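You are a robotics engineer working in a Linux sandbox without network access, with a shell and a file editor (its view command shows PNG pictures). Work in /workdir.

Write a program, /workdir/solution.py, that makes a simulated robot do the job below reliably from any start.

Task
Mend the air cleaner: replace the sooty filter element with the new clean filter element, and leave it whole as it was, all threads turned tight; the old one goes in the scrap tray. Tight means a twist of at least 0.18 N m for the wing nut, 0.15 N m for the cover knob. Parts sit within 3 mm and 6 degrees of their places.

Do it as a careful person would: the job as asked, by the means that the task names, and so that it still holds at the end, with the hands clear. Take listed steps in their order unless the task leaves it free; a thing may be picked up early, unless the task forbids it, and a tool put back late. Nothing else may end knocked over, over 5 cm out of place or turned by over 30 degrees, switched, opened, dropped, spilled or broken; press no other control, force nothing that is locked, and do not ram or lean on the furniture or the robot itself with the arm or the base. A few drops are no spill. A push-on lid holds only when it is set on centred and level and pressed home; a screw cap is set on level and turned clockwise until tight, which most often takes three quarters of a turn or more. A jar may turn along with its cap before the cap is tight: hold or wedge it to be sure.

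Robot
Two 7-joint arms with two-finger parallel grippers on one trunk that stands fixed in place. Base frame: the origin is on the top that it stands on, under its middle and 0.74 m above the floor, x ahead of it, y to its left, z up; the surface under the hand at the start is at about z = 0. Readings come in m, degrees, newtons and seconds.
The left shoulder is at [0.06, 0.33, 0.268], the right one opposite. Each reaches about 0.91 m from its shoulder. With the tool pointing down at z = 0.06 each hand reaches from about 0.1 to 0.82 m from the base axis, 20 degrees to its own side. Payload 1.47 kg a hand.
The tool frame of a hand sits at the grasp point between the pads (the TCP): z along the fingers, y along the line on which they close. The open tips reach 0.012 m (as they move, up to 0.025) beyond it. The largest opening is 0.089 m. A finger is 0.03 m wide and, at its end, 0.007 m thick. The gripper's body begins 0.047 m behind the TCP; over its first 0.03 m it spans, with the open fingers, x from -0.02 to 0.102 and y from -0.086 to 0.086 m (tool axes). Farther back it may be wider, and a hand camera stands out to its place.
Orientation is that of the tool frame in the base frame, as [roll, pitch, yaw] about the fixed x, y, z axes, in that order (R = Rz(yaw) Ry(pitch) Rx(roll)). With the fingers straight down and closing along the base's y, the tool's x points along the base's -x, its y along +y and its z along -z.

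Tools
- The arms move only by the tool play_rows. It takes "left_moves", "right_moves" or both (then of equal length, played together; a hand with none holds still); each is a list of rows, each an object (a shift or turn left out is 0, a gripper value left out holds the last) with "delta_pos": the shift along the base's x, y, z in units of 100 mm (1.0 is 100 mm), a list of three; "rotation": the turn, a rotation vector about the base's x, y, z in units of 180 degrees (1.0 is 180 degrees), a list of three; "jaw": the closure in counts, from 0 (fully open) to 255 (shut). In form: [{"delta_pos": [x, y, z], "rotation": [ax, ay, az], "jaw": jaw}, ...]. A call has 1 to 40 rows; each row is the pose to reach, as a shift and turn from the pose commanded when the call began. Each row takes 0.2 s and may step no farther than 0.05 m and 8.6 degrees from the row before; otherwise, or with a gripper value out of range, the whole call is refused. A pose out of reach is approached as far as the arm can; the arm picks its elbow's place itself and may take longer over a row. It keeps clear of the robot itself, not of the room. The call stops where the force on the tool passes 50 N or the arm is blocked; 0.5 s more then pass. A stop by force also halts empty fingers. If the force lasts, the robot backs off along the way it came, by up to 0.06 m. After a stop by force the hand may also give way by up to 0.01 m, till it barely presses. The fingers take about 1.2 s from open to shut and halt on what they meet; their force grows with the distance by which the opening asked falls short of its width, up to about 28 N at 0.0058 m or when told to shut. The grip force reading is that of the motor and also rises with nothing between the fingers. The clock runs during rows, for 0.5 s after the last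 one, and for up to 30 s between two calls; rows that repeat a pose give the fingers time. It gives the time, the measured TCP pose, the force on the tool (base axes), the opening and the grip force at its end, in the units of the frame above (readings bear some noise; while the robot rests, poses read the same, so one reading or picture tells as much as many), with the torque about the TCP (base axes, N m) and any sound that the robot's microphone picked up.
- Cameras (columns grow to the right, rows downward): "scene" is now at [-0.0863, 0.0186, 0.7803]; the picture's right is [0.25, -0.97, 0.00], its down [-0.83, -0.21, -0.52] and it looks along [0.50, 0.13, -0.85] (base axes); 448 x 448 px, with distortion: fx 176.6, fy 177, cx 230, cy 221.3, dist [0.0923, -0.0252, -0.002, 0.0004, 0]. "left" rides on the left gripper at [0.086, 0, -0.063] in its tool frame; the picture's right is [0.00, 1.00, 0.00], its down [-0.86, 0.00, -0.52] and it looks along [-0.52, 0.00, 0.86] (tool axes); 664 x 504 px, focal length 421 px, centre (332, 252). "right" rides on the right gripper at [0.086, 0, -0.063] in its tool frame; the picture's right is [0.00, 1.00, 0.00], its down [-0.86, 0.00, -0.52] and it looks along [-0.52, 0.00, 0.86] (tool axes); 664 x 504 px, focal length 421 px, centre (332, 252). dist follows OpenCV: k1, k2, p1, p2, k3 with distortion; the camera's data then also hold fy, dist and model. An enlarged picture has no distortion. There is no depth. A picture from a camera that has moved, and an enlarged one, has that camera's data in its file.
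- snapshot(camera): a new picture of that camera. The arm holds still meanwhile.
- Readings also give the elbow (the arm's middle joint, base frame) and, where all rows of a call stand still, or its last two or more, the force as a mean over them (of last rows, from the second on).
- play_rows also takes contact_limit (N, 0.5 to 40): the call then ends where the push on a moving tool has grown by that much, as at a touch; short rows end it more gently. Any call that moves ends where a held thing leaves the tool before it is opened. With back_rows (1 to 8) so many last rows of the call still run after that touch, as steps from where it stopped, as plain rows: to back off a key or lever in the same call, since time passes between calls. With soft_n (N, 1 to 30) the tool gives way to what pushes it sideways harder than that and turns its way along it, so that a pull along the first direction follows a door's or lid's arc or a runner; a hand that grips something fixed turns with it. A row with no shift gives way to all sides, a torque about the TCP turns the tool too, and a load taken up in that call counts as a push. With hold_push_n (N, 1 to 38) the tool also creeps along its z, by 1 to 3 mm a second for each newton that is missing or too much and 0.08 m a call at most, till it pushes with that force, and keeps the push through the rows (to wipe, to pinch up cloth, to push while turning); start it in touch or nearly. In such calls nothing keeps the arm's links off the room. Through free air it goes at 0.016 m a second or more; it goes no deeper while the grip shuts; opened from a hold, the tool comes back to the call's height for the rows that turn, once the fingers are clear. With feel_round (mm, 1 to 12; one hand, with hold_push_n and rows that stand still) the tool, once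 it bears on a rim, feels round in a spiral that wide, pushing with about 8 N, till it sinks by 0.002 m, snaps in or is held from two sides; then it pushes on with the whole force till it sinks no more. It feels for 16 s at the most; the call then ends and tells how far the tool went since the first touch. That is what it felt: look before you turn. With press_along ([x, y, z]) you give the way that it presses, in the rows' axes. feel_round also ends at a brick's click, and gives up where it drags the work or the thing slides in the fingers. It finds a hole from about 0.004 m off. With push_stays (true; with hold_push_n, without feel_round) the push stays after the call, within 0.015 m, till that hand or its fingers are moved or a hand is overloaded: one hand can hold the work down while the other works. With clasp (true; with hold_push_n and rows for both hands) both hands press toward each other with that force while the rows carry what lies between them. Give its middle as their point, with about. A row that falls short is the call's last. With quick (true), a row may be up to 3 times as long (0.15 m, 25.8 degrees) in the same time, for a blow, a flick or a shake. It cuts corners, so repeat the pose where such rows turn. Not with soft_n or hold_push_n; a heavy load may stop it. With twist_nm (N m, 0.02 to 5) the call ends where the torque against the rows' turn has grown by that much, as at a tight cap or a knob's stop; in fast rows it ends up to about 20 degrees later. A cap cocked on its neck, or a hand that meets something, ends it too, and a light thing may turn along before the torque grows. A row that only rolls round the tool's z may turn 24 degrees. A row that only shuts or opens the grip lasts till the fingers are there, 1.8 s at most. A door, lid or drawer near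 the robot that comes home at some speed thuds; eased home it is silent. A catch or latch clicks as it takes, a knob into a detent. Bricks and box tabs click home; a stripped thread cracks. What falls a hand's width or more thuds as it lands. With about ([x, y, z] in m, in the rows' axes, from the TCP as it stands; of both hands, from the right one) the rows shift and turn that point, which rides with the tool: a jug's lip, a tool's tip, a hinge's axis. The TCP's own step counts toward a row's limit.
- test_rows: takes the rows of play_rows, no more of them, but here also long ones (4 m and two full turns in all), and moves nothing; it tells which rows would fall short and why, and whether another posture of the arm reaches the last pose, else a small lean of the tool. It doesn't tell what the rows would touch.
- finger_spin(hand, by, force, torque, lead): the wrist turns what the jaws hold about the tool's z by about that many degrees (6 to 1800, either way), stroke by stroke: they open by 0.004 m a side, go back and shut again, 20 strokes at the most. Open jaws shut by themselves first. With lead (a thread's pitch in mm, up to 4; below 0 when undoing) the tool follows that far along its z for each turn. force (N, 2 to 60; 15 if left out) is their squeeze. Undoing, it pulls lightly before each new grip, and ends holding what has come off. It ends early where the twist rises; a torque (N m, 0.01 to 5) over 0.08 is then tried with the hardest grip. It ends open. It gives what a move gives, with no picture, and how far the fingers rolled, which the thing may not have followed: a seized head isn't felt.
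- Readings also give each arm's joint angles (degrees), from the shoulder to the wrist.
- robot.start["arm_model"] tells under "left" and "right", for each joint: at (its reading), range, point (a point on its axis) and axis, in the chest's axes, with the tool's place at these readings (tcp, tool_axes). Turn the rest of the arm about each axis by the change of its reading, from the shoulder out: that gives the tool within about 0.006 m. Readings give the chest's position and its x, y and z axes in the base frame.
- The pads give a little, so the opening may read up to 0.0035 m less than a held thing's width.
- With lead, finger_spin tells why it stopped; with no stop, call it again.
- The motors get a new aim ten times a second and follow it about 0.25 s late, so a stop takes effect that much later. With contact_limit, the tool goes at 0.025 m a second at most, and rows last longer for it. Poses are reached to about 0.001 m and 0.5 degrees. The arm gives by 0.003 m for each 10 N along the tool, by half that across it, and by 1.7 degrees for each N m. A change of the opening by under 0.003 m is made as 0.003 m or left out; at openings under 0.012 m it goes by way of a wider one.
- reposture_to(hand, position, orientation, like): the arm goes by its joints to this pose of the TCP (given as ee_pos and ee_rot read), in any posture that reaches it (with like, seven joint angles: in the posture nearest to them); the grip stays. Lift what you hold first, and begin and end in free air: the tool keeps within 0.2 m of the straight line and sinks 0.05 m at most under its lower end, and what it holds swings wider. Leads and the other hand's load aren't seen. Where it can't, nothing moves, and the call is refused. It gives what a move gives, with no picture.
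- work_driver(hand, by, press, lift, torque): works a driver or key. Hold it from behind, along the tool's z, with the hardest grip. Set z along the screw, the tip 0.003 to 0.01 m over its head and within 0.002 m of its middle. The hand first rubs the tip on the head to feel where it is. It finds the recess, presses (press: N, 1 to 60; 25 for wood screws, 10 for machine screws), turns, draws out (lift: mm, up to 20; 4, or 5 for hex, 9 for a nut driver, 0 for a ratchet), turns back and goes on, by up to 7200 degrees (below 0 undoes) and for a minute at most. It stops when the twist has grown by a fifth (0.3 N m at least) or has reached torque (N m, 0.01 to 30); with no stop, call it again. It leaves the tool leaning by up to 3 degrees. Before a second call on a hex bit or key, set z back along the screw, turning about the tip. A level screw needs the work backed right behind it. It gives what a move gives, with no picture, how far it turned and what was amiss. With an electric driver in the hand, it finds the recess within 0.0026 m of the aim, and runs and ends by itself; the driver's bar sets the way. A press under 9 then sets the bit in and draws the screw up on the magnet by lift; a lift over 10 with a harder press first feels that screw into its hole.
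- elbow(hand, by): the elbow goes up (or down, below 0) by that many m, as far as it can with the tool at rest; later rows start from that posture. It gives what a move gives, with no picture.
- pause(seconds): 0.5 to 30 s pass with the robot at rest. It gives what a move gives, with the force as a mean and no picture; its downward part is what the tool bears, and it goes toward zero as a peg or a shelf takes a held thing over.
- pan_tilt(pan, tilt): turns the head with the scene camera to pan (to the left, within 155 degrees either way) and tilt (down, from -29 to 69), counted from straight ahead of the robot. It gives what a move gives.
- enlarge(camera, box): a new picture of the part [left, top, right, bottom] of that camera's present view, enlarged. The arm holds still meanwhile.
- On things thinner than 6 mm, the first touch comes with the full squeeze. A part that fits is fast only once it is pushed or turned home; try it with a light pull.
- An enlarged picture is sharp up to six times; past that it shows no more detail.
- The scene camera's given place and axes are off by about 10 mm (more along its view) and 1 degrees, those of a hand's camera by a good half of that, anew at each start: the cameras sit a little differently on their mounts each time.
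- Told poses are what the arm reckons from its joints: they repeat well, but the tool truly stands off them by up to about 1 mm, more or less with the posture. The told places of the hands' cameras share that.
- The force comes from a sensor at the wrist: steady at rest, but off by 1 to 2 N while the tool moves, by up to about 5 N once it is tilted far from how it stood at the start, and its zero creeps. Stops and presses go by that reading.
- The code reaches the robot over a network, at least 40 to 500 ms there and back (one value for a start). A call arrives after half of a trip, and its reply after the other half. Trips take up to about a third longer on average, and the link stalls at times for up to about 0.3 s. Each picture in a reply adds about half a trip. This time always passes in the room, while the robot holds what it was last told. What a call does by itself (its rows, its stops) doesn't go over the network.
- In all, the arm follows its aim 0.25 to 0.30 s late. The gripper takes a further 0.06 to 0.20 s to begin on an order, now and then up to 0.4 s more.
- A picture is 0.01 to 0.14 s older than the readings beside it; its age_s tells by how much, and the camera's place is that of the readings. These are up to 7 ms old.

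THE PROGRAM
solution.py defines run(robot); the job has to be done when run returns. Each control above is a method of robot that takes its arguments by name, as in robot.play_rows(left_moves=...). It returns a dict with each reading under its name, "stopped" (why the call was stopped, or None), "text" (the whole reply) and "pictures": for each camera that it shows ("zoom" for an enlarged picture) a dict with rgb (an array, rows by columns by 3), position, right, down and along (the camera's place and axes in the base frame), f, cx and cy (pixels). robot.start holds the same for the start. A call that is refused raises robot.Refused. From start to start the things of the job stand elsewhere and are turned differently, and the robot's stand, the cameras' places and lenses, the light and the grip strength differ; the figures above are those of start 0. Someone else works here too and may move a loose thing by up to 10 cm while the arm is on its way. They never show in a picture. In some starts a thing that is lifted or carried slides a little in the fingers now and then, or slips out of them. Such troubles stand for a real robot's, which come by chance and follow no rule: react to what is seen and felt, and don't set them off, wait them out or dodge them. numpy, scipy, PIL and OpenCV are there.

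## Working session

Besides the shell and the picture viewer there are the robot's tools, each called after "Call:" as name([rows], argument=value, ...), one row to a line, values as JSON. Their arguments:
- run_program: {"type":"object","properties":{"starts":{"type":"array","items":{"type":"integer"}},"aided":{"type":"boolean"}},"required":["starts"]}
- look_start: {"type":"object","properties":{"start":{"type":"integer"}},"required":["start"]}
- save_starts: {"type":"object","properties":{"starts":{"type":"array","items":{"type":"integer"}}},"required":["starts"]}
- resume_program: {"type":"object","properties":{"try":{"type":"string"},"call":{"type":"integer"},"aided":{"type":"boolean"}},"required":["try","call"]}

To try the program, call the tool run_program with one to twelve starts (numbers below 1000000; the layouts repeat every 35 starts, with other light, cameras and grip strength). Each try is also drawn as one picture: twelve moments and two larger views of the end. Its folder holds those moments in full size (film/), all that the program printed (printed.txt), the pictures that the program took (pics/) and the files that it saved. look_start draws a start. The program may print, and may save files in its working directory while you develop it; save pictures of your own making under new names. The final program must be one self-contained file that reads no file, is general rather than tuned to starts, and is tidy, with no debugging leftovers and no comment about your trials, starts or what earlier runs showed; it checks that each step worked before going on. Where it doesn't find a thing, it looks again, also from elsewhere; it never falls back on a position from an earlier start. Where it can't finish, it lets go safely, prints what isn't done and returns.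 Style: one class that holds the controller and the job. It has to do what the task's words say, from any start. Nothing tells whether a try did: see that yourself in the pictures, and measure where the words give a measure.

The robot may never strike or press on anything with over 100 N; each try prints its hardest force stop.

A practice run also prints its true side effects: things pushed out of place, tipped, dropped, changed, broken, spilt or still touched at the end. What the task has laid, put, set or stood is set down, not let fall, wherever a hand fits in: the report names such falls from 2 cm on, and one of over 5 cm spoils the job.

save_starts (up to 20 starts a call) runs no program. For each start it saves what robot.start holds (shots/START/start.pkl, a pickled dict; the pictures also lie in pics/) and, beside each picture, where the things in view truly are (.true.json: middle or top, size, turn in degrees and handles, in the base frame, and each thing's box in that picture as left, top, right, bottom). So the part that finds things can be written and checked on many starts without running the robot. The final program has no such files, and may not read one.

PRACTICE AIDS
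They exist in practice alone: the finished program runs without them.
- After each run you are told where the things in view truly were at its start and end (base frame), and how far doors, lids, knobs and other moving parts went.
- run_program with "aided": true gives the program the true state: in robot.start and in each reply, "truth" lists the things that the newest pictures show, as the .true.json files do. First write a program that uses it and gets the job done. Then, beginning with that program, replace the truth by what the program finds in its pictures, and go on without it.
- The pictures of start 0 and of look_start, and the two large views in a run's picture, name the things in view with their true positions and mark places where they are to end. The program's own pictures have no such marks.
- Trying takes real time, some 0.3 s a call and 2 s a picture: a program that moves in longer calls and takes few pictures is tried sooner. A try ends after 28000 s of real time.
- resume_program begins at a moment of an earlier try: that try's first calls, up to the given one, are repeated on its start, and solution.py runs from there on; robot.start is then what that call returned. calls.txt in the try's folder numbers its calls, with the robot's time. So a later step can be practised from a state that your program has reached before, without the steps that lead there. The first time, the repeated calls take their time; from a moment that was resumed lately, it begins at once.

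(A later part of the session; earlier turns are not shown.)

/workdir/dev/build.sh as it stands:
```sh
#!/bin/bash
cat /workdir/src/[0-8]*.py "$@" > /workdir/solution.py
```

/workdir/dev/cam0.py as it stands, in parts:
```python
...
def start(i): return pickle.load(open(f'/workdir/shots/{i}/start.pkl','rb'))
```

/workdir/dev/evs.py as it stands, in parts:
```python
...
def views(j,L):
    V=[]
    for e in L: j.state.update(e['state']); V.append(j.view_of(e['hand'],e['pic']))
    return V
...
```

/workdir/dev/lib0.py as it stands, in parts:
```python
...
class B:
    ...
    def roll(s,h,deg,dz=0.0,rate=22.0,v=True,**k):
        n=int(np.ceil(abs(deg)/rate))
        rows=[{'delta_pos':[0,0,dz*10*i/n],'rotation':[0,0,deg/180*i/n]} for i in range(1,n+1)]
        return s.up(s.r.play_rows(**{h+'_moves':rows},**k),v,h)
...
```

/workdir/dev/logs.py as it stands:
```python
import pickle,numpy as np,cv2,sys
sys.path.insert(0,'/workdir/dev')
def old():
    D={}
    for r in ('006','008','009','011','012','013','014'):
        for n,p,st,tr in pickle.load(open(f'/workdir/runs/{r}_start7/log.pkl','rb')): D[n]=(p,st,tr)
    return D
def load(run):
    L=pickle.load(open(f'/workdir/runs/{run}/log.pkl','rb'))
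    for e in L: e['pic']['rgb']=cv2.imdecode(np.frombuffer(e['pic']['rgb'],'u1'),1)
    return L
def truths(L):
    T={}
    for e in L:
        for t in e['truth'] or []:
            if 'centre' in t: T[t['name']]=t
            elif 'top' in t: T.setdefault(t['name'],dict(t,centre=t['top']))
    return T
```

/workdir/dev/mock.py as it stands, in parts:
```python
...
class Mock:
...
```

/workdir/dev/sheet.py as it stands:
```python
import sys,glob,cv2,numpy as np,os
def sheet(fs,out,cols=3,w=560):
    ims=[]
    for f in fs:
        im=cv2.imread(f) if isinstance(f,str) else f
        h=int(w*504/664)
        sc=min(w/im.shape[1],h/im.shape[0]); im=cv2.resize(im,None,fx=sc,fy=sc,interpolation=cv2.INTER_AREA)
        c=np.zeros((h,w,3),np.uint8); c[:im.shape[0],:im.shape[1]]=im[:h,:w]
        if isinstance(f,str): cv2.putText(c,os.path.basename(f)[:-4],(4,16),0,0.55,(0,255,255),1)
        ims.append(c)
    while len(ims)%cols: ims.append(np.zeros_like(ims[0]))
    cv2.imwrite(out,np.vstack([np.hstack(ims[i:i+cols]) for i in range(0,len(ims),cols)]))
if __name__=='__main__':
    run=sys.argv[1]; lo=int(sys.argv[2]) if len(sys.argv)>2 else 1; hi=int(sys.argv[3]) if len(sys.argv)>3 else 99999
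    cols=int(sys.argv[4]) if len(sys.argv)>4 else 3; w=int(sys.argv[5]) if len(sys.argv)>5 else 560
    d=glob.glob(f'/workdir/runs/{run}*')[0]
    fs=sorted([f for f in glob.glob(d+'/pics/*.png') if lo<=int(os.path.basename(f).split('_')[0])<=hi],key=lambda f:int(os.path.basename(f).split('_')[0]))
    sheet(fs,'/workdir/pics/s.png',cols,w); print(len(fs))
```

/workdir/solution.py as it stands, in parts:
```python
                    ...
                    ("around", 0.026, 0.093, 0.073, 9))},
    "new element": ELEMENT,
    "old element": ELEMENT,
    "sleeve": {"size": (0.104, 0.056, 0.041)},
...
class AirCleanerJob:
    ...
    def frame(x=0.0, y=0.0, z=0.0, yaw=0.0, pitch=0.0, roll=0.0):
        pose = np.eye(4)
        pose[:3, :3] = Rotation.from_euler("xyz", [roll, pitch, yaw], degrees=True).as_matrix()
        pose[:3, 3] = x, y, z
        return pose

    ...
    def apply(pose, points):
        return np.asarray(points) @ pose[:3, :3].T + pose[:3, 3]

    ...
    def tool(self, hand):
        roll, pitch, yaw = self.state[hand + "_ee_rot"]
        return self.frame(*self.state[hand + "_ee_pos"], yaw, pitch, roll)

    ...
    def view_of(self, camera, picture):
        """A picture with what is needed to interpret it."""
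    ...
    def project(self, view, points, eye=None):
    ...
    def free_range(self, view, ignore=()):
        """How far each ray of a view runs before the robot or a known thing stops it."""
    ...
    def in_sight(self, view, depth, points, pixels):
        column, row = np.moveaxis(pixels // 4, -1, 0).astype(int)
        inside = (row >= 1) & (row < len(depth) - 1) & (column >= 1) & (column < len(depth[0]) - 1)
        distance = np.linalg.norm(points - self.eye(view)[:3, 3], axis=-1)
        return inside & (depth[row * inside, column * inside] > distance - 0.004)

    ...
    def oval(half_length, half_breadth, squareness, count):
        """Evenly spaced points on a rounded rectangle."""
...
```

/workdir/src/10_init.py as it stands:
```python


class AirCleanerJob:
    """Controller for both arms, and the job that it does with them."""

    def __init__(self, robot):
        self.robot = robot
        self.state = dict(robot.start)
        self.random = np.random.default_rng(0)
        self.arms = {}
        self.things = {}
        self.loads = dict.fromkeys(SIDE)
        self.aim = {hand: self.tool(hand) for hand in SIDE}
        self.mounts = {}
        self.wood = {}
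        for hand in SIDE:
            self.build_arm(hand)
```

View /workdir/pics/s.png

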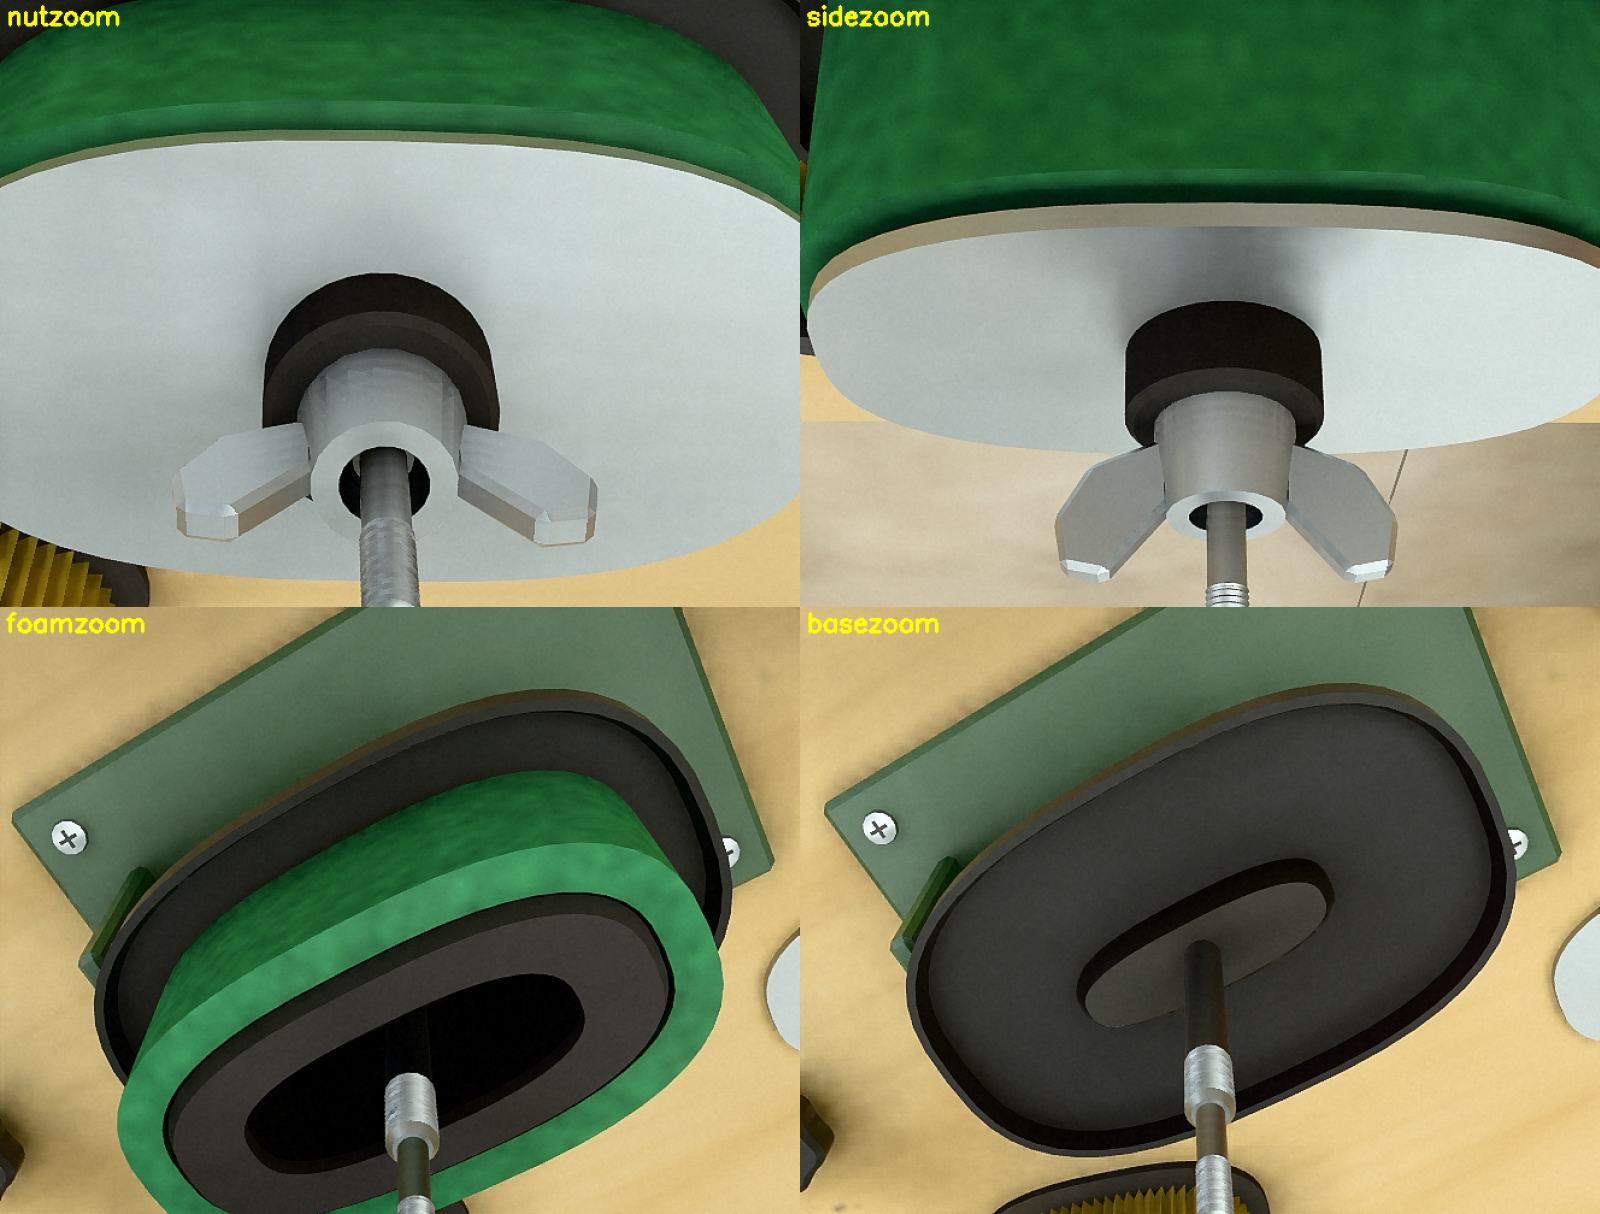

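```bash
cd /workdir && cat > src/35_edges.py <<'E'

    # ------------------------------------------------------------------ measuring by edges

    def shape(self, name):
        """A part's edges as pairs of close points, and its solids as stacks of slices."""
        if name not in self.shapes:
            edges, solids = [], []
            for solid in PARTS[name]["solids"]:
                pose, rings = self.frame(*solid.get("at", ())), np.array(solid["rings"])
                hole = solid.get("hole")
                outlines = [(*ring, solid.get("lobes", 0)) for ring in rings]
                outlines += [(z, *hole, 0) for z in rings[[0, -1], 0]] if hole else []
                for z, length, breadth, squareness, lobes in outlines:
                    count = int(np.clip(12 * round((length + breadth) * 120), 24, 96))
                    ring = self.oval(length, breadth, squareness, 8 * count)
                    ring *= 1 + lobes * np.cos(6 * np.arctan2(ring[:, 1:], ring[:, :1]))
                    ring = self.apply(pose, np.insert(ring, 2, z, axis=1))
                    edges.append(ring.reshape(count, 8, 3)[:, 3:5])
                levels = np.linspace(rings[0, 0], rings[-1, 0], 2 + int(np.ptp(rings[:, 0]) / 0.004))
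                slices = [np.interp(levels, rings[:, 0], column) for column in rings.T]
                solids.append((pose, *slices, hole))
            self.shapes[name] = np.concatenate(edges), solids
        return self.shapes[name]

    def hidden(self, points, origin, scene):
        """Which points the parts of a scene hide from an eye at the origin."""
        hidden = np.zeros(len(points), bool)
        for name, pose in scene:
            for own, levels, length, breadth, squareness, hole in self.shape(name)[1]:
                back = np.linalg.inv(pose @ own)
                local = self.apply(back, points)
                ray = self.apply(back, origin) - local
                share = (levels - local[:, 2:]) / (ray[:, 2:] + 1e-12)
                x, y = (np.abs(local[:, k, None] + share * ray[:, k, None]) for k in (0, 1))
                inside = (share > 0.002) & (share < 1) & (x < length) & (y < breadth)
                inside &= ((x / (length - 2e-4)) ** squareness
                           + (y / (breadth - 2e-4)) ** squareness < 1)
                if hole:
                    inside &= (x / (hole[0] + 2e-4)) ** hole[2] + (y / (hole[1] + 2e-4)) ** hole[2] > 1
                hidden |= inside.any(axis=1)
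        return hidden

    def shown_edges(self, view, depth, group, pose, around):
        """The edges of a group of parts that a view shows, in the group's frame, and their normals
        in the picture."""
        edges = np.concatenate([self.apply(own, self.shape(name)[0]) for name, own in group])
        points = self.apply(pose, edges)
        pixels = self.project(view, points)
        shown = self.in_sight(view, depth, points[:, 0], pixels[:, 0])
        scene = [(name, pose @ own) for name, own in group] + list(around)
        shown[shown] = ~self.hidden(points[shown, 0], self.eye(view)[:3, 3], scene)
        along = pixels[shown, 1] - pixels[shown, 0]
        along /= np.linalg.norm(along, axis=1, keepdims=True) + 1e-9
        return edges[shown].mean(axis=1), along[:, ::-1] * [1, -1]

    @staticmethod
    def slopes(view):
        """How the colour changes along x and along y, as a share of the brightness."""
        if "slopes" not in view:
            scale = 1 / (8 * (view["rgb"].mean(axis=2, keepdims=True) + 40))
            view["slopes"] = [cv2.Sobel(view["rgb"], -1, dx, 1 - dx) for dx in (1, 0)], 8 * scale[..., 0]
        return view["slopes"]

    def grain(self, view, blur):
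        """The direction of the edges near each pixel, as a vector at the double angle."""
        if ("grain", blur) not in view:
            (across, down), scale = self.slopes(view)
            xx, yy, xy = (cv2.GaussianBlur((a * b).sum(axis=2) * scale ** 2, (0, 0), blur)
                          for a, b in ((across, across), (down, down), (across, down)))
            view["grain", blur] = np.stack([xx - yy, 2 * xy], -1) / (xx + yy + 0.06)[..., None]
        return view["grain", blur]

    def agreement(self, view, pixels, normals, blur):
        """How well the picture's edges run along the expected ones, summed over the last axis."""
        double = np.stack([normals[:, 0] ** 2 - normals[:, 1] ** 2, 2 * normals.prod(axis=1)], 1)
        found = cv2.remap(self.grain(view, blur), pixels, None, cv2.INTER_LINEAR)
        return found.reshape(len(pixels), -1) @ double.ravel()

    def edge_offsets(self, view, pixels, normals, reach):
        """How far along each normal the nearest clear edge lies; NaN where there is none."""
        steps = np.arange(-reach - 0.5, reach + 1, 0.5)
        line = (pixels[:, None] + steps[:, None] * normals[:, None]).astype(np.float32)
        (across, down), scale = self.slopes(view)
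        across, down, scale = (cv2.remap(image, line, None, cv2.INTER_CUBIC)
                               for image in (across, down, scale))
        cos, sin = normals[:, 0, None, None], normals[:, 1, None, None]
        slope = np.linalg.norm(across * cos + down * sin, axis=2)
        skew = np.linalg.norm(down * cos - across * sin, axis=2)
        before, middle, after = slope[:, :-2], slope[:, 1:-1], slope[:, 2:]
        strength = (slope * scale * (slope > 1.6 * skew))[:, 1:-1] * (middle >= before) * (middle > after)
        merit = np.sqrt(strength) * (strength > 0.15) * np.exp(-(steps[1:-1] / reach) ** 2)
        rows, best = np.arange(len(pixels)), merit.argmax(axis=1)
        before, middle, after = before[rows, best], middle[rows, best], after[rows, best]
        offsets = steps[1:-1][best] + 0.25 * (after - before) / (2 * middle - before - after + 1e-9)
        return np.where(merit[rows, best] > 0, offsets, np.nan)

    def align(self, views, depths, group, pose, around, reach, turn):
        """The best match among level shifts up to reach and turns up to turn."""
        pixel = min(np.linalg.norm(self.eye(view)[:3, 3] - pose[:3, 3]) / view["focal"][0]
                    for view in views)
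        marks = np.linspace(-reach, reach, 1 + 2 * min(int(reach / (2 * pixel)), 15))
        shifts = np.array(list(itertools.product(marks, marks, [0.0])))
        step = np.degrees(4 * pixel / PARTS[group[0][0]]["size"][0])
        best = (-1.0, pose)
        for yaw in np.linspace(-turn, turn, 1 + 2 * min(int(turn / step), 20)):
            turned, total, count = pose @ self.frame(yaw=yaw), np.zeros(len(shifts)), 10
            for view, depth in zip(views, depths):
                points, normals = self.shown_edges(view, depth, group, turned, around)
                if len(points):
                    pixels = self.project(view, self.apply(turned, points) + shifts[:, None])
                    total += self.agreement(view, pixels, normals, 1.5)
                    count += len(points)
            if total.max() / count > best[0]:
                best = total.max() / count, self.frame(*shifts[total.argmax()]) @ turned
        return best[1]

    def refine(self, views, depths, group, pose, around, spread, mount_spread=(0,) * 6):
        """Least squares on the edges. The spreads tell how far the pose and the camera's mount may
        be off in x, y, z, yaw, pitch and roll. Returns the pose and the share of edges found."""
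        camera, spread = views[0]["camera"], np.append(spread, mount_spread)
        mount = self.mounts.get(camera, np.eye(4))
        basis = np.diag(spread)[spread > 0]
        numbers, share = np.zeros(len(basis)), 0.0

        def pixels_at(trial, view, points):
            change = trial @ basis
            eye = self.eye(view) if not np.any(mount_spread) else view["told"] @ mount @ self.frame(*change[6:])
            return self.project(view, self.apply(pose @ self.frame(*change[:6]), points), eye)

        for reach in (7, 5, 4, 3, 2, 2):
            rows, offsets = [np.zeros((0, len(basis)))], [np.zeros(0)]
            for view, depth in zip(views, depths):
                points, normals = self.shown_edges(
                    view, depth, group, pose @ self.frame(*(numbers @ basis)[:6]), around)
                if len(points):
                    pixels = pixels_at(numbers, view, points)
                    offsets.append(self.edge_offsets(view, pixels, normals, reach))
                    rows.append(np.stack([
                        np.sum((pixels_at(numbers + step, view, points) - pixels) * normals, axis=1)
                        for step in 0.02 * np.eye(len(basis))], axis=1) / 0.02)
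            rows, offsets = np.concatenate(rows), np.concatenate(offsets)
            found = np.isfinite(offsets)
            rows, offsets, step = rows[found], offsets[found], np.zeros(len(basis))
            for _ in range(4):
                errors = offsets - rows @ step
                weighted = rows.T * np.maximum(0, 1 - (errors / reach) ** 2) ** 2 / 4
                step = np.linalg.solve(weighted @ rows + np.eye(len(basis)),
                                       weighted @ offsets - numbers)
            numbers += step
            share = np.sum(np.abs(errors) < 1) / (len(found) + 10)
            if np.any(mount_spread):
                self.mounts[camera] = mount @ self.frame(*(numbers @ basis)[6:])
        return pose @ self.frame(*(numbers @ basis)[:6]), share
E
python - <<'E'
s=open('/workdir/src/10_init.py').read()
s=s.replace("        self.wood = {}\n","        self.wood = {}\n        self.shapes = {}\n")
open('/workdir/src/10_init.py','w').write(s)
E
cat > src/05_parts.py <<'E'

# What the things look like, each in a frame under its middle with x along its length.
#   size:    length, breadth and height
#   boxes:   rounded boxes that the arms keep clear of, where the size alone is too coarse
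#   solids:  bodies lofted through level oval rings (height, half length, half breadth,
#            squareness), some with a hole, with six lobes or at a pose of their own
#   colours: ovals on which a colour is expected: colour, height, half length, half breadth,
#            squareness and optionally a shift along y
ELEMENT = {
    "size": (0.1, 0.052, 0.048),
    "solids": ({"rings": ((0, 0.05, 0.026, 2.7), (0.004, 0.05, 0.026, 2.7))},
               {"rings": ((0.045, 0.044, 0.02, 2.7), (0.048, 0.044, 0.02, 2.7)), "hole": (0.033, 0.0095, 2.7)},
               {"rings": ((0.004, 0.042, 0.018, 2.7), (0.044, 0.042, 0.018, 2.7)), "hole": (0.034, 0.0105, 2.7)}),
    "colours": (("dark", 0.047, 0.04, 0.016, 2.7), ("dark", 0.004, 0.045, 0.021, 2.7),
                ("around", 0.0, 0.06, 0.036, 2.7), ("around", 0.047, 0.054, 0.03, 2.7))}
PARTS = {
    "cleaner": {
        "size": (0.15, 0.11, 0.185),
        "boxes": (((0, 0, 0.003), (0.075, 0.055, 0.003), 0.0, 0),
                  ((0, 0, 0.07), (0.04, 0.015, 0.048), 0.025, 0),
                  ((0, 0, 0.15), (0, 0, 0.012), 0.027, 0)),
        "solids": ({"rings": ((0, 0.075, 0.055, 60), (0.005, 0.075, 0.055, 60))},
                   {"rings": ((0.075, 0.064, 0.04, 2.7), (0.083, 0.064, 0.04, 2.7))}),
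        "colours": (("red", 0.09, 0.052, 0.028, 2.7), ("red", 0.125, 0.052, 0.028, 2.7),
                    ("red", 0.16, 0.022, 0.022, 2), ("base", 0.005, 0.068, 0.048, 9),
                    ("around", 0.0, 0.088, 0.068, 9))},
    "leaflet": {
        "size": (0.42, 0.193, 0.265),
        "boxes": (((0, -0.025, 0.132), (0.21, 0.001, 0.15), 0.008, -28),
                  ((0, 0, 0), (0.21, 0.097, 0.003), 0.005, 0),
                  ((0, 0.02, 0.07), (0.13, 0.05, 0.07), 0.005, 0)),
        "solids": ({"rings": ((0, 0.21, 0.15, 60),), "at": (0, -0.025, 0.1325, 0, 0, 62)},),
        "colours": (("paper", 0.002, 0.195, 0.085, 9), ("paper", 0.09, 0.195, 0.001, 9, -0.048),
                    ("paper", 0.18, 0.195, 0.001, 9, 0.0), ("paper", 0.25, 0.195, 0.001, 9, 0.038),
                    ("around", 0.0, 0.235, 0.12, 9))},
    "tray": {
        "size": (0.16, 0.12, 0.026),
        "solids": ({"rings": ((0, 0.08, 0.06, 60), (0.026, 0.08, 0.06, 60)), "hole": (0.077, 0.057, 60)},),
        "colours": (("pale", 0.004, 0.06, 0.04, 9), ("pale", 0.02, 0.068, 0.048, 9),
                    ("pale", 0.01, 0.03, 0.02, 2), ("around", 0.0, 0.093, 0.073, 9),
                    ("around", 0.026, 0.093, 0.073, 9))},
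    "new element": ELEMENT,
    "old element": ELEMENT,
    "sleeve": {"size": (0.104, 0.056, 0.041),
               "solids": ({"rings": ((0, 0.052, 0.028, 2.7), (0.041, 0.052, 0.028, 2.7)), "hole": (0.045, 0.021, 2.7)},)},
    "plate": {"size": (0.1, 0.052, 0.013),
              "solids": ({"rings": ((0, 0.05, 0.026, 2.7), (0.003, 0.05, 0.026, 2.7))},
                         {"rings": ((0.003, 0.012, 0.012, 2), (0.013, 0.012, 0.012, 2))})},
    "nut": {"size": (0.04, 0.017, 0.02),
            "solids": ({"rings": ((0, 0.0085, 0.0085, 2), (0.012, 0.007, 0.007, 2)), "hole": (0.0043, 0.0043, 2)},
                       {"rings": ((-0.002, 0.0085, 0.005, 3), (0.002, 0.0085, 0.005, 3)), "at": (0.0125, 0, 0.012, 0, -45, 90)},
                       {"rings": ((-0.002, 0.0085, 0.005, 3), (0.002, 0.0085, 0.005, 3)), "at": (0.0125, 0, 0.012, 0, -45, 90), "mirror": 1})},
    "cover": {"size": (0.12, 0.072, 0.089),
              "solids": ({"rings": ((0, 0.06, 0.036, 2.7), (0.056, 0.06, 0.036, 2.7), (0.072, 0.027, 0.027, 2), (0.089, 0.027, 0.027, 2))},)},
    "knob": {"size": (0.034, 0.031, 0.018),
             "solids": ({"rings": ((0, 0.016, 0.016, 2), (0.016, 0.016, 0.016, 2)), "lobes": 0.06},)},
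}
PARTS["nut"]["solids"][2]["at"] = (-0.0125, 0, 0.012, 180, -45, 90)
# Stations of the left hand from which the table is surveyed; the right hand's mirror them.
REST = (0.24, 0.62, 0.46, 25)
OUTLOOKS = ((0.52, 0.14, 0.48, 10), (0.17, 0.0, 0.48, 90))
WORK_AREA = (-0.5, -0.8, 0.8, 0.8)
E
cat > dev/shp.py <<'E'
import sys,pickle,time; sys.path[:0]=['/workdir','/workdir/dev']
import solution as S,mock,numpy as np,cv2
from logs import *
from sheet import sheet
np.set_printoptions(precision=4,suppress=True,linewidth=200)
D=old(); j=S.AirCleanerJob(mock.Mock(7)); F=j.frame
def V(k):
    j.state.update(D[k][1]); v=j.view_of('right',D[k][0]); v['name']=k; v['tool']=j.tool('right'); v['raw']=D[k][0]['rgb']; return v
def draw(v,groups,zoom=2,box=None,around=()):
    im=cv2.resize(v['raw'][:,:,::-1],None,fx=zoom,fy=zoom,interpolation=cv2.INTER_CUBIC).copy(); allp=[]
    for g,pose in groups:
        p,n=j.shown_edges(v,j.free_range(v),g,pose,around)
        if not len(p): continue
        px=j.project(v,j.apply(pose,p)); o=j.edge_offsets(v,px,n,2); allp.append(px)
        for q,oo in zip(px,o): cv2.circle(im,tuple(((q+0.5)*zoom*16-8).astype(int).tolist()),20,(0,255,0) if abs(oo)<1 else (255,0,255),-1,cv2.LINE_AA,4)
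    if box=='auto':
        a=np.concatenate(allp); lo=np.maximum(0,(a.min(0)-15)*zoom).astype(int); hi=((a.max(0)+15)*zoom).astype(int); im=im[lo[1]:hi[1],lo[0]:hi[0]].copy()
    cv2.putText(im,v.get('name',''),(5,20),0,0.7,(0,255,255),2); return im
Z={'cleaner':0,'old element':0.078,'new element':0.078,'sleeve':0.082,'plate':0.126,'nut':0.139,'cover':0.078,'knob':0.167}
def G(*n): return [(k,F(z=Z[k])) for k in n]
C=F(0.4,-0.12,0,90)
E
dev/build.sh; cat > dev/t2.py <<'E'
from shp import *
vs=[V(k) for k in ('a','b','nut180','nut90','base0','base1')]
gs=[G('cleaner','cover','knob')]*2+[G('cleaner','sleeve','plate','nut')]*2+[G('cleaner')]*2
sheet([draw(v,[(g,C)],3,'auto') for v,g in zip(vs,gs)],'/workdir/pics/s.png',3,660)
E
cd dev && python t2.py
```

```text
(no output)
```

View /workdir/pics/s.png

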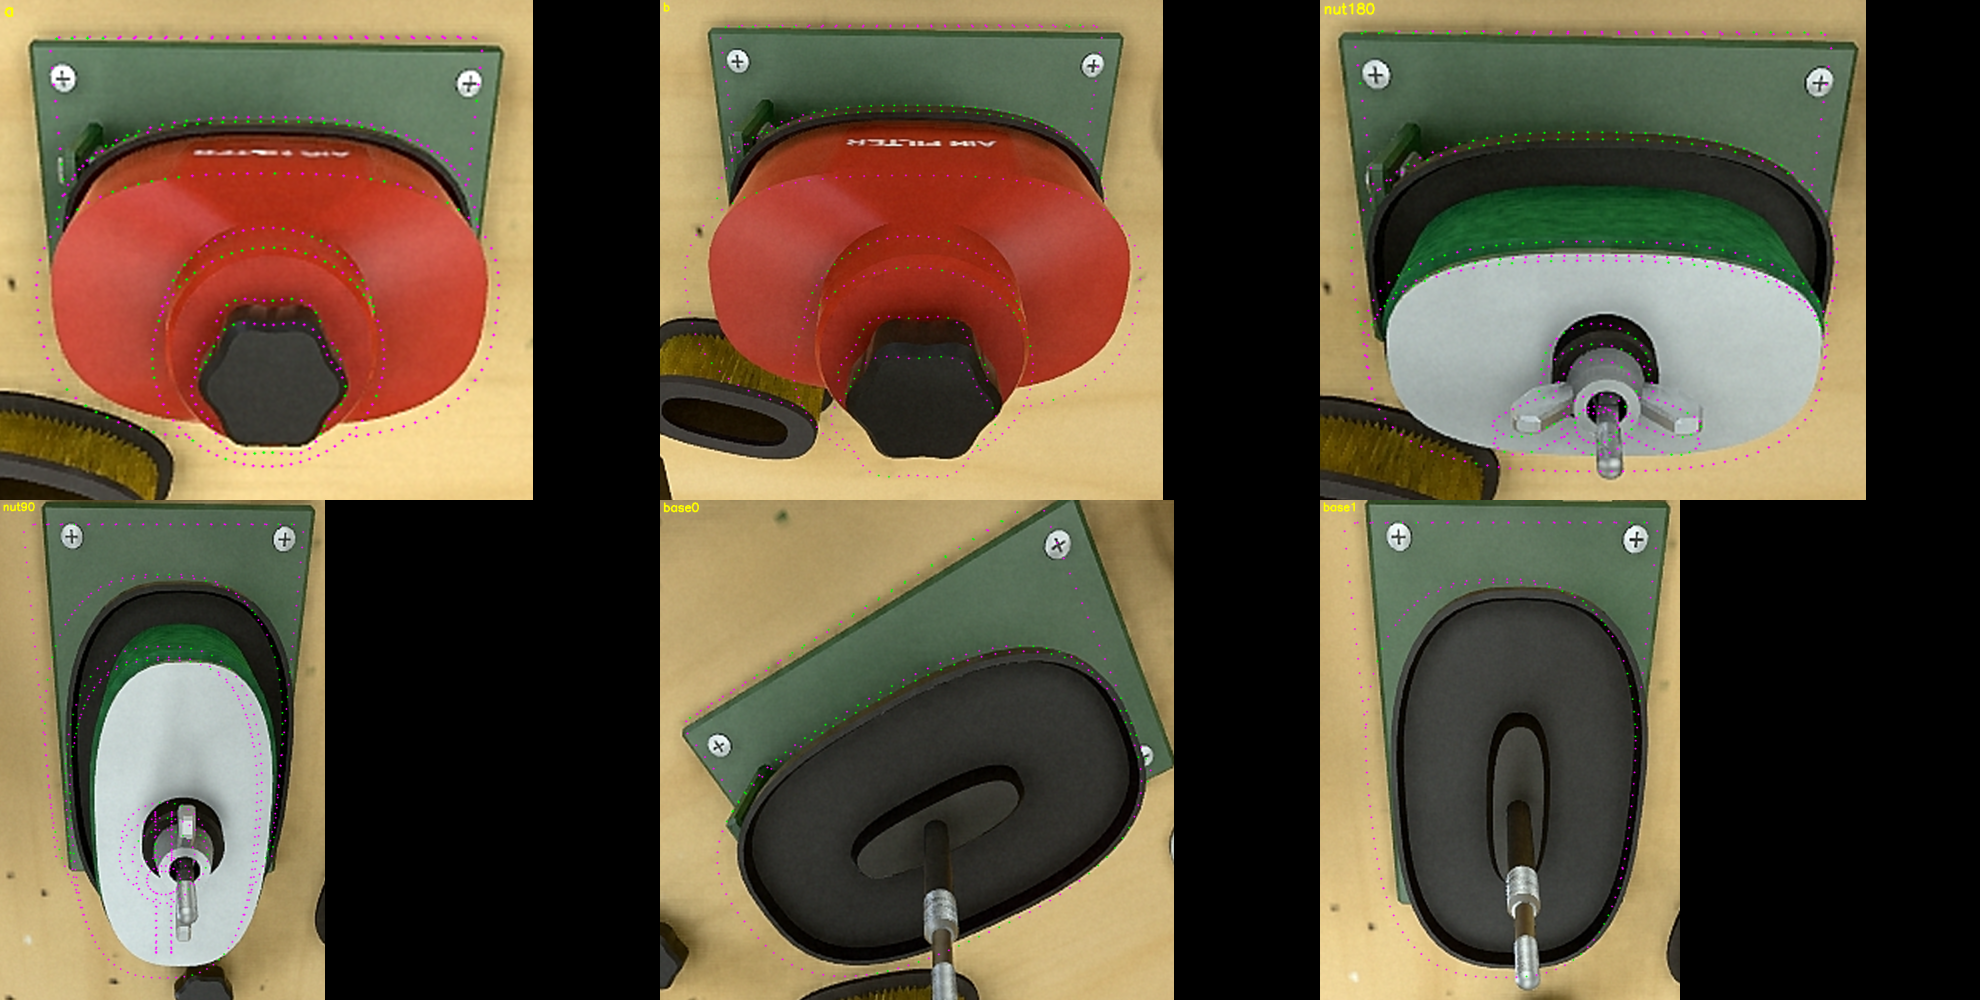

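```bash
cd /workdir/dev && cat > t2.py <<'E'
from shp import *
np.set_printoptions(precision=5)
def show(M): 
    from scipy.spatial.transform import Rotation as R
    return np.round(M[:3,3]*1000,1),np.round(R.from_matrix(M[:3,:3]).as_euler('xyz',degrees=True),2)
for k in ('a','nut180','nut135','nut90','plate0','foam0','foam1','base0','base1'):
    v=V(k); print(k,show(np.linalg.inv(v['tool'])@v['told']),D[k][1]['right_ee_pos'],D[k][1]['right_ee_rot'],D[k][0]['age_s'])
for k,g in (('nut180',G('plate')),('nut135',G('plate')),('nut90',G('plate')),('plate0',G('plate')),('foam0',G('sleeve')),('foam1',G('sleeve'))):
    v=V(k); d=[j.free_range(v)]
    p=j.align([v],d,g,C,(),0.008,3); p,sh=j.refine([v],d,g,p,(),(0.005,0.005,0.005,3,0,0))
    print(k,show(np.linalg.inv(C)@p),round(sh,2),'in tool',show(np.linalg.inv(v['tool'])@p)[0]-show(np.linalg.inv(v['tool'])@C)[0])
E
python t2.py
```

```text
a (array([ 85.5,  -2. , -63.2]), array([-31.09,  -0.12,  89.95])) [0.3996, -0.12, 0.3198] [-179.9, 0.0, 179.9] 0.13
nut180 (array([ 85.7,  -1.6, -63.1]), array([-31.13,  -0.11,  89.96])) [0.3997, -0.1203, 0.2306] [179.9, 0.0, -179.9] 0.11
nut135 (array([ 84.6,  -1.3, -63.4]), array([-31.14,  -0.05,  89.92])) [0.4005, -0.1194, 0.2295] [-179.7, 0.2, 134.7] 0.14
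nut90 (array([ 84.3,  -0. , -63.3]), array([-31.2 ,  -0.04,  89.91])) [0.4002, -0.1196, 0.2296] [179.9, -0.2, 89.9] 0.113
plate0 (array([ 84.3,   0.1, -63.2]), array([-31.2 ,  -0.03,  89.93])) [0.4007, -0.1203, 0.2092] [-179.7, -0.3, 89.9] 0.137
foam0 (array([ 84.9,  -1.7, -62.7]), array([-31.14,  -0.2 ,  90.07])) [0.4006, -0.1197, 0.1999] [180.0, 0.1, 150.3] 0.126
foam1 (array([ 84.2,   0.1, -62.8]), array([-31.24,   0.03,  89.97])) [0.4, -0.1206, 0.1994] [-179.9, 0.3, 89.7] 0.121
base0 (array([ 85.3,  -1.5, -63.1]), array([-31.09,  -0.06,  89.9 ])) [0.3999, -0.1197, 0.2104] [-179.9, 0.1, 150.3] 0.137
base1 (array([ 84.3,   0. , -62.9]), array([-31.19,  -0.03,  89.85])) [0.4004, -0.1212, 0.2097] [-180.0, 0.0, 89.8] 0.116
nut180 (array([ 2. , -1.9, -9.6]), array([ 0. ,  0. , -0.6])) 0.66 in tool [-1.9  2.   9.6]
nut135 (array([ 4.8, -1.1, -2.8]), array([0.  , 0.  , 1.99])) 0.52 in tool [2.7 4.2 2.8]
nut90 (array([ 2.8, -5. , -3. ]), array([ 0.  ,  0.  , -0.92])) 0.57 in tool [2.8 5.  3. ]
plate0 (array([ 2. , -5.1, -4.2]), array([ 0.  ,  0.  , -1.36])) 0.63 in tool [1.9 5.1 4.2]
foam0 (array([ 6.5, -1.4, -1. ]), array([ 0.  ,  0.  , -3.31])) 0.38 in tool [2.  6.3 1. ]
foam1 (array([ 5.9, -4.1, -0.8]), array([0. , 0. , 1.2])) 0.45 in tool [6.  4.1 0.8]
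```

```bash
cd /workdir/dev && cat > t2.py <<'E'
from shp import *
T=pickle.load(open('truth.pkl','rb'))
for k in list(D)[::3]:
    p,st,_=D[k]; j.state.update(st); t=j.tool('right')
    print(k,np.round(1000*(p['position']-j.apply(t,(0.086,0,-0.063))),1),st['right_ee_pos'],st['right_ee_rot'])
for s in (0,1,2,3,7):
    L=load(T[s]['run']); j=S.AirCleanerJob(mock.Mock(s))
    for h in ('left','right'):
        print(s,h,'start',np.round(1000*(j.robot.start['pictures'][h]['position']-j.apply(j.tool(h),(0.086,0,-0.063))),1))
    for e in L:
        j.state.update(e['state']); t=j.tool(e['hand']); print(s,e['hand'],np.round(1000*(e['pic']['position']-j.apply(t,(0.086,0,-0.063))),1),e['state'][e['hand']+'_ee_pos'],e['state'][e['hand']+'_ee_rot'])
E
python t2.py
```

```text
a [ 0.5 -2.   0.2] [0.3996, -0.12, 0.3198] [-179.9, 0.0, 179.9]
e [ 0.1 -2.2  0.1] [0.4, -0.12, 0.194] [179.8, -0.1, -179.7]
knob_down [-0.1 -2.   0.1] [0.4203, -0.2803, 0.0681] [179.8, -0.2, 180.0]
cover_grip [ 0.2 -1.7  0.2] [0.3995, -0.1196, 0.1703] [-179.8, 0.3, -179.9]
nut180 [ 0.3 -1.6  0.1] [0.3997, -0.1203, 0.2306] [179.9, 0.0, -179.9]
nutzoom [-0.1 -1.5  0.1] [0.4001, -0.12, 0.2205] [179.8, -0.1, -179.4]
nutopen [ 0.6 -2.4  0. ] [0.3999, -0.1203, 0.1671] [-179.8, -0.2, 0.2]
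nutup [ 0.1 -1.8  0.5] [0.3999, -0.1198, 0.2258] [-179.9, -0.3, -179.8]
plate0 [ 0.1 -1.7  0.2] [0.4007, -0.1203, 0.2092] [-179.7, -0.3, 89.9]
plate_down [-0.  -1.7  0.3] [0.5007, -0.0002, 0.0798] [179.9, 0.1, 89.9]
foam1 [ 0.1 -1.8 -0.1] [0.4, -0.1206, 0.1994] [-179.9, 0.3, 89.7]
foam4 [ 0.1 -1.7 -0.2] [0.3999, -0.1193, 0.1451] [-180.0, -0.4, 90.0]
old0 [ 0.6 -1.8  0. ] [0.3994, -0.1192, 0.21] [179.6, 0.0, 90.0]
old_down [ 0.1 -1.8  0.2] [0.4504, -0.4342, 0.1201] [180.0, 0.1, 114.3]
base1 [-0.  -1.7 -0.1] [0.4004, -0.1212, 0.2097] [-180.0, 0.0, 89.8]
newover [-0.2 -1.1  0.1] [0.4002, -0.1197, 0.2447] [-179.7, -0.1, 90.1]
foamover [ 0.4 -1.8  0.2] [0.4006, -0.1199, 0.1838] [180.0, 0.0, 90.2]
plateover [ 0.1 -2.   0.2] [0.4002, -0.1198, 0.2104] [180.0, -0.4, 89.9]
nutover [ 0.4 -2.2  0.2] [0.4006, -0.1189, 0.2079] [179.6, 0.0, -179.8]
coverover [ 0.2 -2.1  0.2] [0.4, -0.1202, 0.2795] [-179.7, -0.1, 180.0]
knobover [ 0.1 -1.6  0.2] [0.3997, -0.1203, 0.2078] [180.0, 0.0, -179.9]
0 left start [-0.1  0.1  1.1]
0 right start [0.9 0.5 0.2]
0 left [-0.2  0.4  1.2] [0.2401, 0.6203, 0.4596] [179.8, 0.3, 25.1]
0 right [ 1.7 -0.   0.6] [0.2397, -0.6199, 0.4599] [-179.7, 0.1, -25.0]
0 left [-0.2  0.3  1.3] [0.5201, 0.1408, 0.4797] [-179.8, 0.1, 10.3]
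0 left [-0.1  0.5  0.7] [0.17, -0.0002, 0.4802] [179.9, 0.2, 89.9]
0 right [1.5 0.2 0.2] [0.5201, -0.1407, 0.4799] [179.9, -0.2, -10.0]
0 right [1.5 0.2 0.2] [0.1699, -0.0002, 0.4799] [179.9, 0.1, -89.9]
1 left start [-0.   0.3  1.1]
1 right start [ 0.2 -1.7  0.1]
1 left [0.2 0.3 1.5] [0.2403, 0.6196, 0.46] [-179.9, 0.2, 25.0]
1 right [ 1.1 -1.6  0.1] [0.2402, -0.62, 0.4596] [-180.0, 0.0, -25.2]
1 left [0.5 0.4 1.5] [0.5198, 0.1394, 0.4796] [-179.6, 0.0, 10.1]
1 left [0.7 0.1 1.5] [0.1697, 0.0002, 0.4796] [179.8, 0.0, 90.1]
1 right [ 0.6 -1.   0.2] [0.52, -0.1397, 0.48] [179.9, 0.1, -10.3]
1 right [ 1.2 -1.8  0.2] [0.1695, 0.0002, 0.4795] [-179.9, 0.1, -90.0]
2 left start [0.  0.3 0.9]
2 right start [ 1.  -1.4  0.3]
2 left [0.4 0.2 1.3] [0.2399, 0.6204, 0.46] [179.8, 0.0, 25.1]
2 right [ 1.6 -1.8  0.4] [0.2389, -0.6198, 0.4603] [179.9, 0.0, -24.9]
2 left [0.5 0.  1.7] [0.5197, 0.1398, 0.4797] [-179.7, -0.2, 10.0]
2 left [0.2 0.4 1.2] [0.1697, 0.0001, 0.4803] [179.9, 0.3, 90.2]
2 right [ 1.3 -1.6  0.5] [0.5199, -0.1392, 0.4801] [179.8, 0.1, -9.9]
2 right [ 1.2 -1.4  0.6] [0.1701, -0.0001, 0.4799] [-179.8, 0.1, -90.0]
3 left start [-0.4 -0.1  1.1]
3 right start [-1.8  1.1  0.2]
3 left [ 0.2 -0.3  1.2] [0.2398, 0.62, 0.4601] [180.0, -0.2, 24.9]
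3 right [-0.5  1.4  0.1] [0.2394, -0.6201, 0.4595] [-179.8, -0.1, -25.1]
3 left [0.  0.3 1.2] [0.5201, 0.1393, 0.48] [179.9, -0.1, 9.9]
3 left [0.5 0.2 1.3] [0.1693, -0.0002, 0.4803] [179.8, 0.1, 89.8]
3 right [-1.6  0.8  0.9] [0.52, -0.1393, 0.4796] [179.8, -0.3, -10.2]
3 right [-1.   0.9  0.4] [0.1693, 0.0003, 0.4796] [-179.9, 0.1, -90.0]
7 left start [0.1 0.3 1.2]
7 right start [ 0.1 -1.8  0. ]
7 right [ 0.3 -2.   0.1] [0.24, -0.6201, 0.4601] [-179.8, -0.1, -25.2]
7 left [0.7 0.1 1.3] [0.24, 0.6202, 0.4604] [179.8, 0.1, 25.2]
7 right [ 0.5 -1.8  0.2] [0.5198, -0.141, 0.4802] [-179.8, -0.2, -10.2]
7 right [ 0.2 -2.2  0.4] [0.1706, 0.0003, 0.48] [-180.0, 0.1, -89.8]
7 left [0.6 0.3 0.7] [0.5195, 0.1392, 0.4803] [-179.7, -0.1, 9.8]
7 left [0.3 0.2 1.5] [0.1696, 0.0007, 0.4801] [179.8, 0.2, 90.1]
```

```bash
cd /workdir/dev && cat >> shp.py <<'E'
from scipy.spatial.transform import Rotation as Rot
def show(M): return np.round(M[:3,3]*1000,1),np.round(Rot.from_matrix(M[:3,:3]).as_euler('xyz',degrees=True),2)
NOM=F(0.086,0,-0.063,90,0,-31.15)
def VT(k):
    v=V(k); v['told']=v['tool']@NOM; return v
def VC(k):
    v=V(k); v['told'][:3,3]-=(0.0002,-0.0018,0.0001); return v
def bundle(items,params,x0,sig,setter,reaches=(8,6,4,3,2,2),verbose=True):
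    """items: function(x)-> list of (view,group,pose,around); setter(x) sets shapes and mounts"""
    x=np.array(x0,float); x0=x.copy(); sig=np.array(sig,float)
    def allpts(x):
        setter(x); j.shapes.clear()
        return [(v,g,p,a,np.concatenate([j.apply(p@o,j.shape(n)[0]) for n,o in g])) for v,g,p,a in items(x)]
    for reach in reaches:
        base=allpts(x); M=[]
        for v,g,p,a,pts in base:
            if 'depth' not in v: v['depth']=j.free_range(v)
            px=j.project(v,pts); sh=j.in_sight(v,v['depth'],pts[:,0],px[:,0]); sh[sh]=~j.hidden(pts[sh,0],j.eye(v)[:3,3],[(n,p@o) for n,o in g]+list(a))
            al=px[sh,1]-px[sh,0]; al/=np.linalg.norm(al,axis=1,keepdims=True)+1e-9; n=al[:,::-1]*[1,-1]; c=px[sh].mean(1)
            M.append((sh,n,c,j.edge_offsets(v,c,n,reach)))
        J=[]
        for k in range(len(x)):
            d=np.zeros(len(x)); d[k]=sig[k]*0.02; b=allpts(x+d)
            if any(len(b_[4])!=len(m[0]) for b_,m in zip(b,M)): d=-d; b=allpts(x+d)
            J.append(np.concatenate([((j.project(v,pts[sh]).mean(1)-c)*n).sum(1) for (v,_,_,_,pts),(sh,n,c,_) in zip(b,M)])/d[k]*sig[k])
        J=np.array(J).T; o=np.concatenate([m[3] for m in M]); ok=np.isfinite(o); J=J[ok]; o=o[ok]; st=np.zeros(len(x))
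        for _ in range(5):
            e=o-J@st; W=J.T*np.maximum(0,1-(e/reach)**2)**2/2; H=W@J+np.eye(len(x)); st=np.linalg.solve(H,W@o-(x-x0)/sig)
        x+=st*sig
    allpts(x); sd=np.sqrt(np.diag(np.linalg.inv(H)))*sig
    if verbose:
        print('inliers',(abs(e)<1).sum(),'of',len(ok),'rms',np.sqrt(np.mean(e[abs(e)<1.5]**2)).round(3))
        for p,a,b in zip(params,x,sd): print(f'  {p}={a:.4f}±{b:.4f}',end='')
        print()
    return x
E
cat > t2.py <<'E'
from shp import *
ks=('nut180','nut135','nut90','plate0','nutup','plateplaced','nutdone')
for mk in (VT,VC):
    vs=[mk(k) for k in ks]; vd=mk('plate_down'); vf=[mk(k) for k in('foam0','foam1','foamplaced')]
    P='mx my mz myaw mp mr cx cy cyaw n pz px py pyaw sn sa sb'.split()
    def setter(x):
        j.mounts['right']=F(*x[:6])
        S.PARTS['plate']['solids']=({"rings":((x[10],0.05,0.026,x[9]),)},{"rings":((0.013,0.012,0.012,2),)})
        S.PARTS['sleeve']['solids']=({"rings":((0.041,0.052,0.028,x[14]),),'hole':(x[15],x[16],x[14])},)
    def items(x):
        c=C@F(x[6],x[7],0,x[8])
        return [(v,G('plate'),c,()) for v in vs[:5]]+[(vd,[('plate',np.eye(4))],F(0.499+x[11],x[12],0,89+x[13]),())]+[(v,G('sleeve'),c,()) for v in vf[:2]]
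    x=bundle(items,P,[-0.0035,0,-0.004,0,0,0,0,0,0,2.7,0.002,0,0,0,2.7,0.045,0.021],[.006]*3+[1]*3+[.001,.001,0.3,.3,.001,.001,.001,1,.3,.001,.001],setter,(12,8,6,4,3,2,2))
sheet([draw(v,[(g,p)],3,'auto') for v,g,p,_ in items(x)],'/workdir/pics/s.png',4,500)
E
python t2.py
```

```text
inliers 1199 of 1368 rms 0.451
  mx=-0.0072±0.0005  my=0.0045±0.0004  mz=-0.0085±0.0002  myaw=-0.3096±0.2468  mp=0.8585±0.1712  mr=-0.0377±0.1341  cx=-0.0002±0.0001  cy=-0.0012±0.0001  cyaw=-0.0663±0.2747  n=2.7141±0.0201  pz=0.0029±0.0001  px=0.0015±0.0001  py=-0.0004±0.0001  pyaw=0.1924±0.3386  sn=2.6912±0.0203  sa=0.0447±0.0001  sb=0.0207±0.0000
inliers 1265 of 1368 rms 0.423
  mx=-0.0070±0.0005  my=0.0055±0.0004  mz=-0.0088±0.0002  myaw=-0.4158±0.2472  mp=0.7981±0.1724  mr=0.1558±0.1331  cx=-0.0006±0.0001  cy=-0.0012±0.0001  cyaw=0.0337±0.2747  n=2.7100±0.0202  pz=0.0035±0.0001  px=0.0014±0.0001  py=-0.0005±0.0001  pyaw=0.3333±0.3385  sn=2.6963±0.0207  sa=0.0446±0.0001  sb=0.0208±0.0000
```

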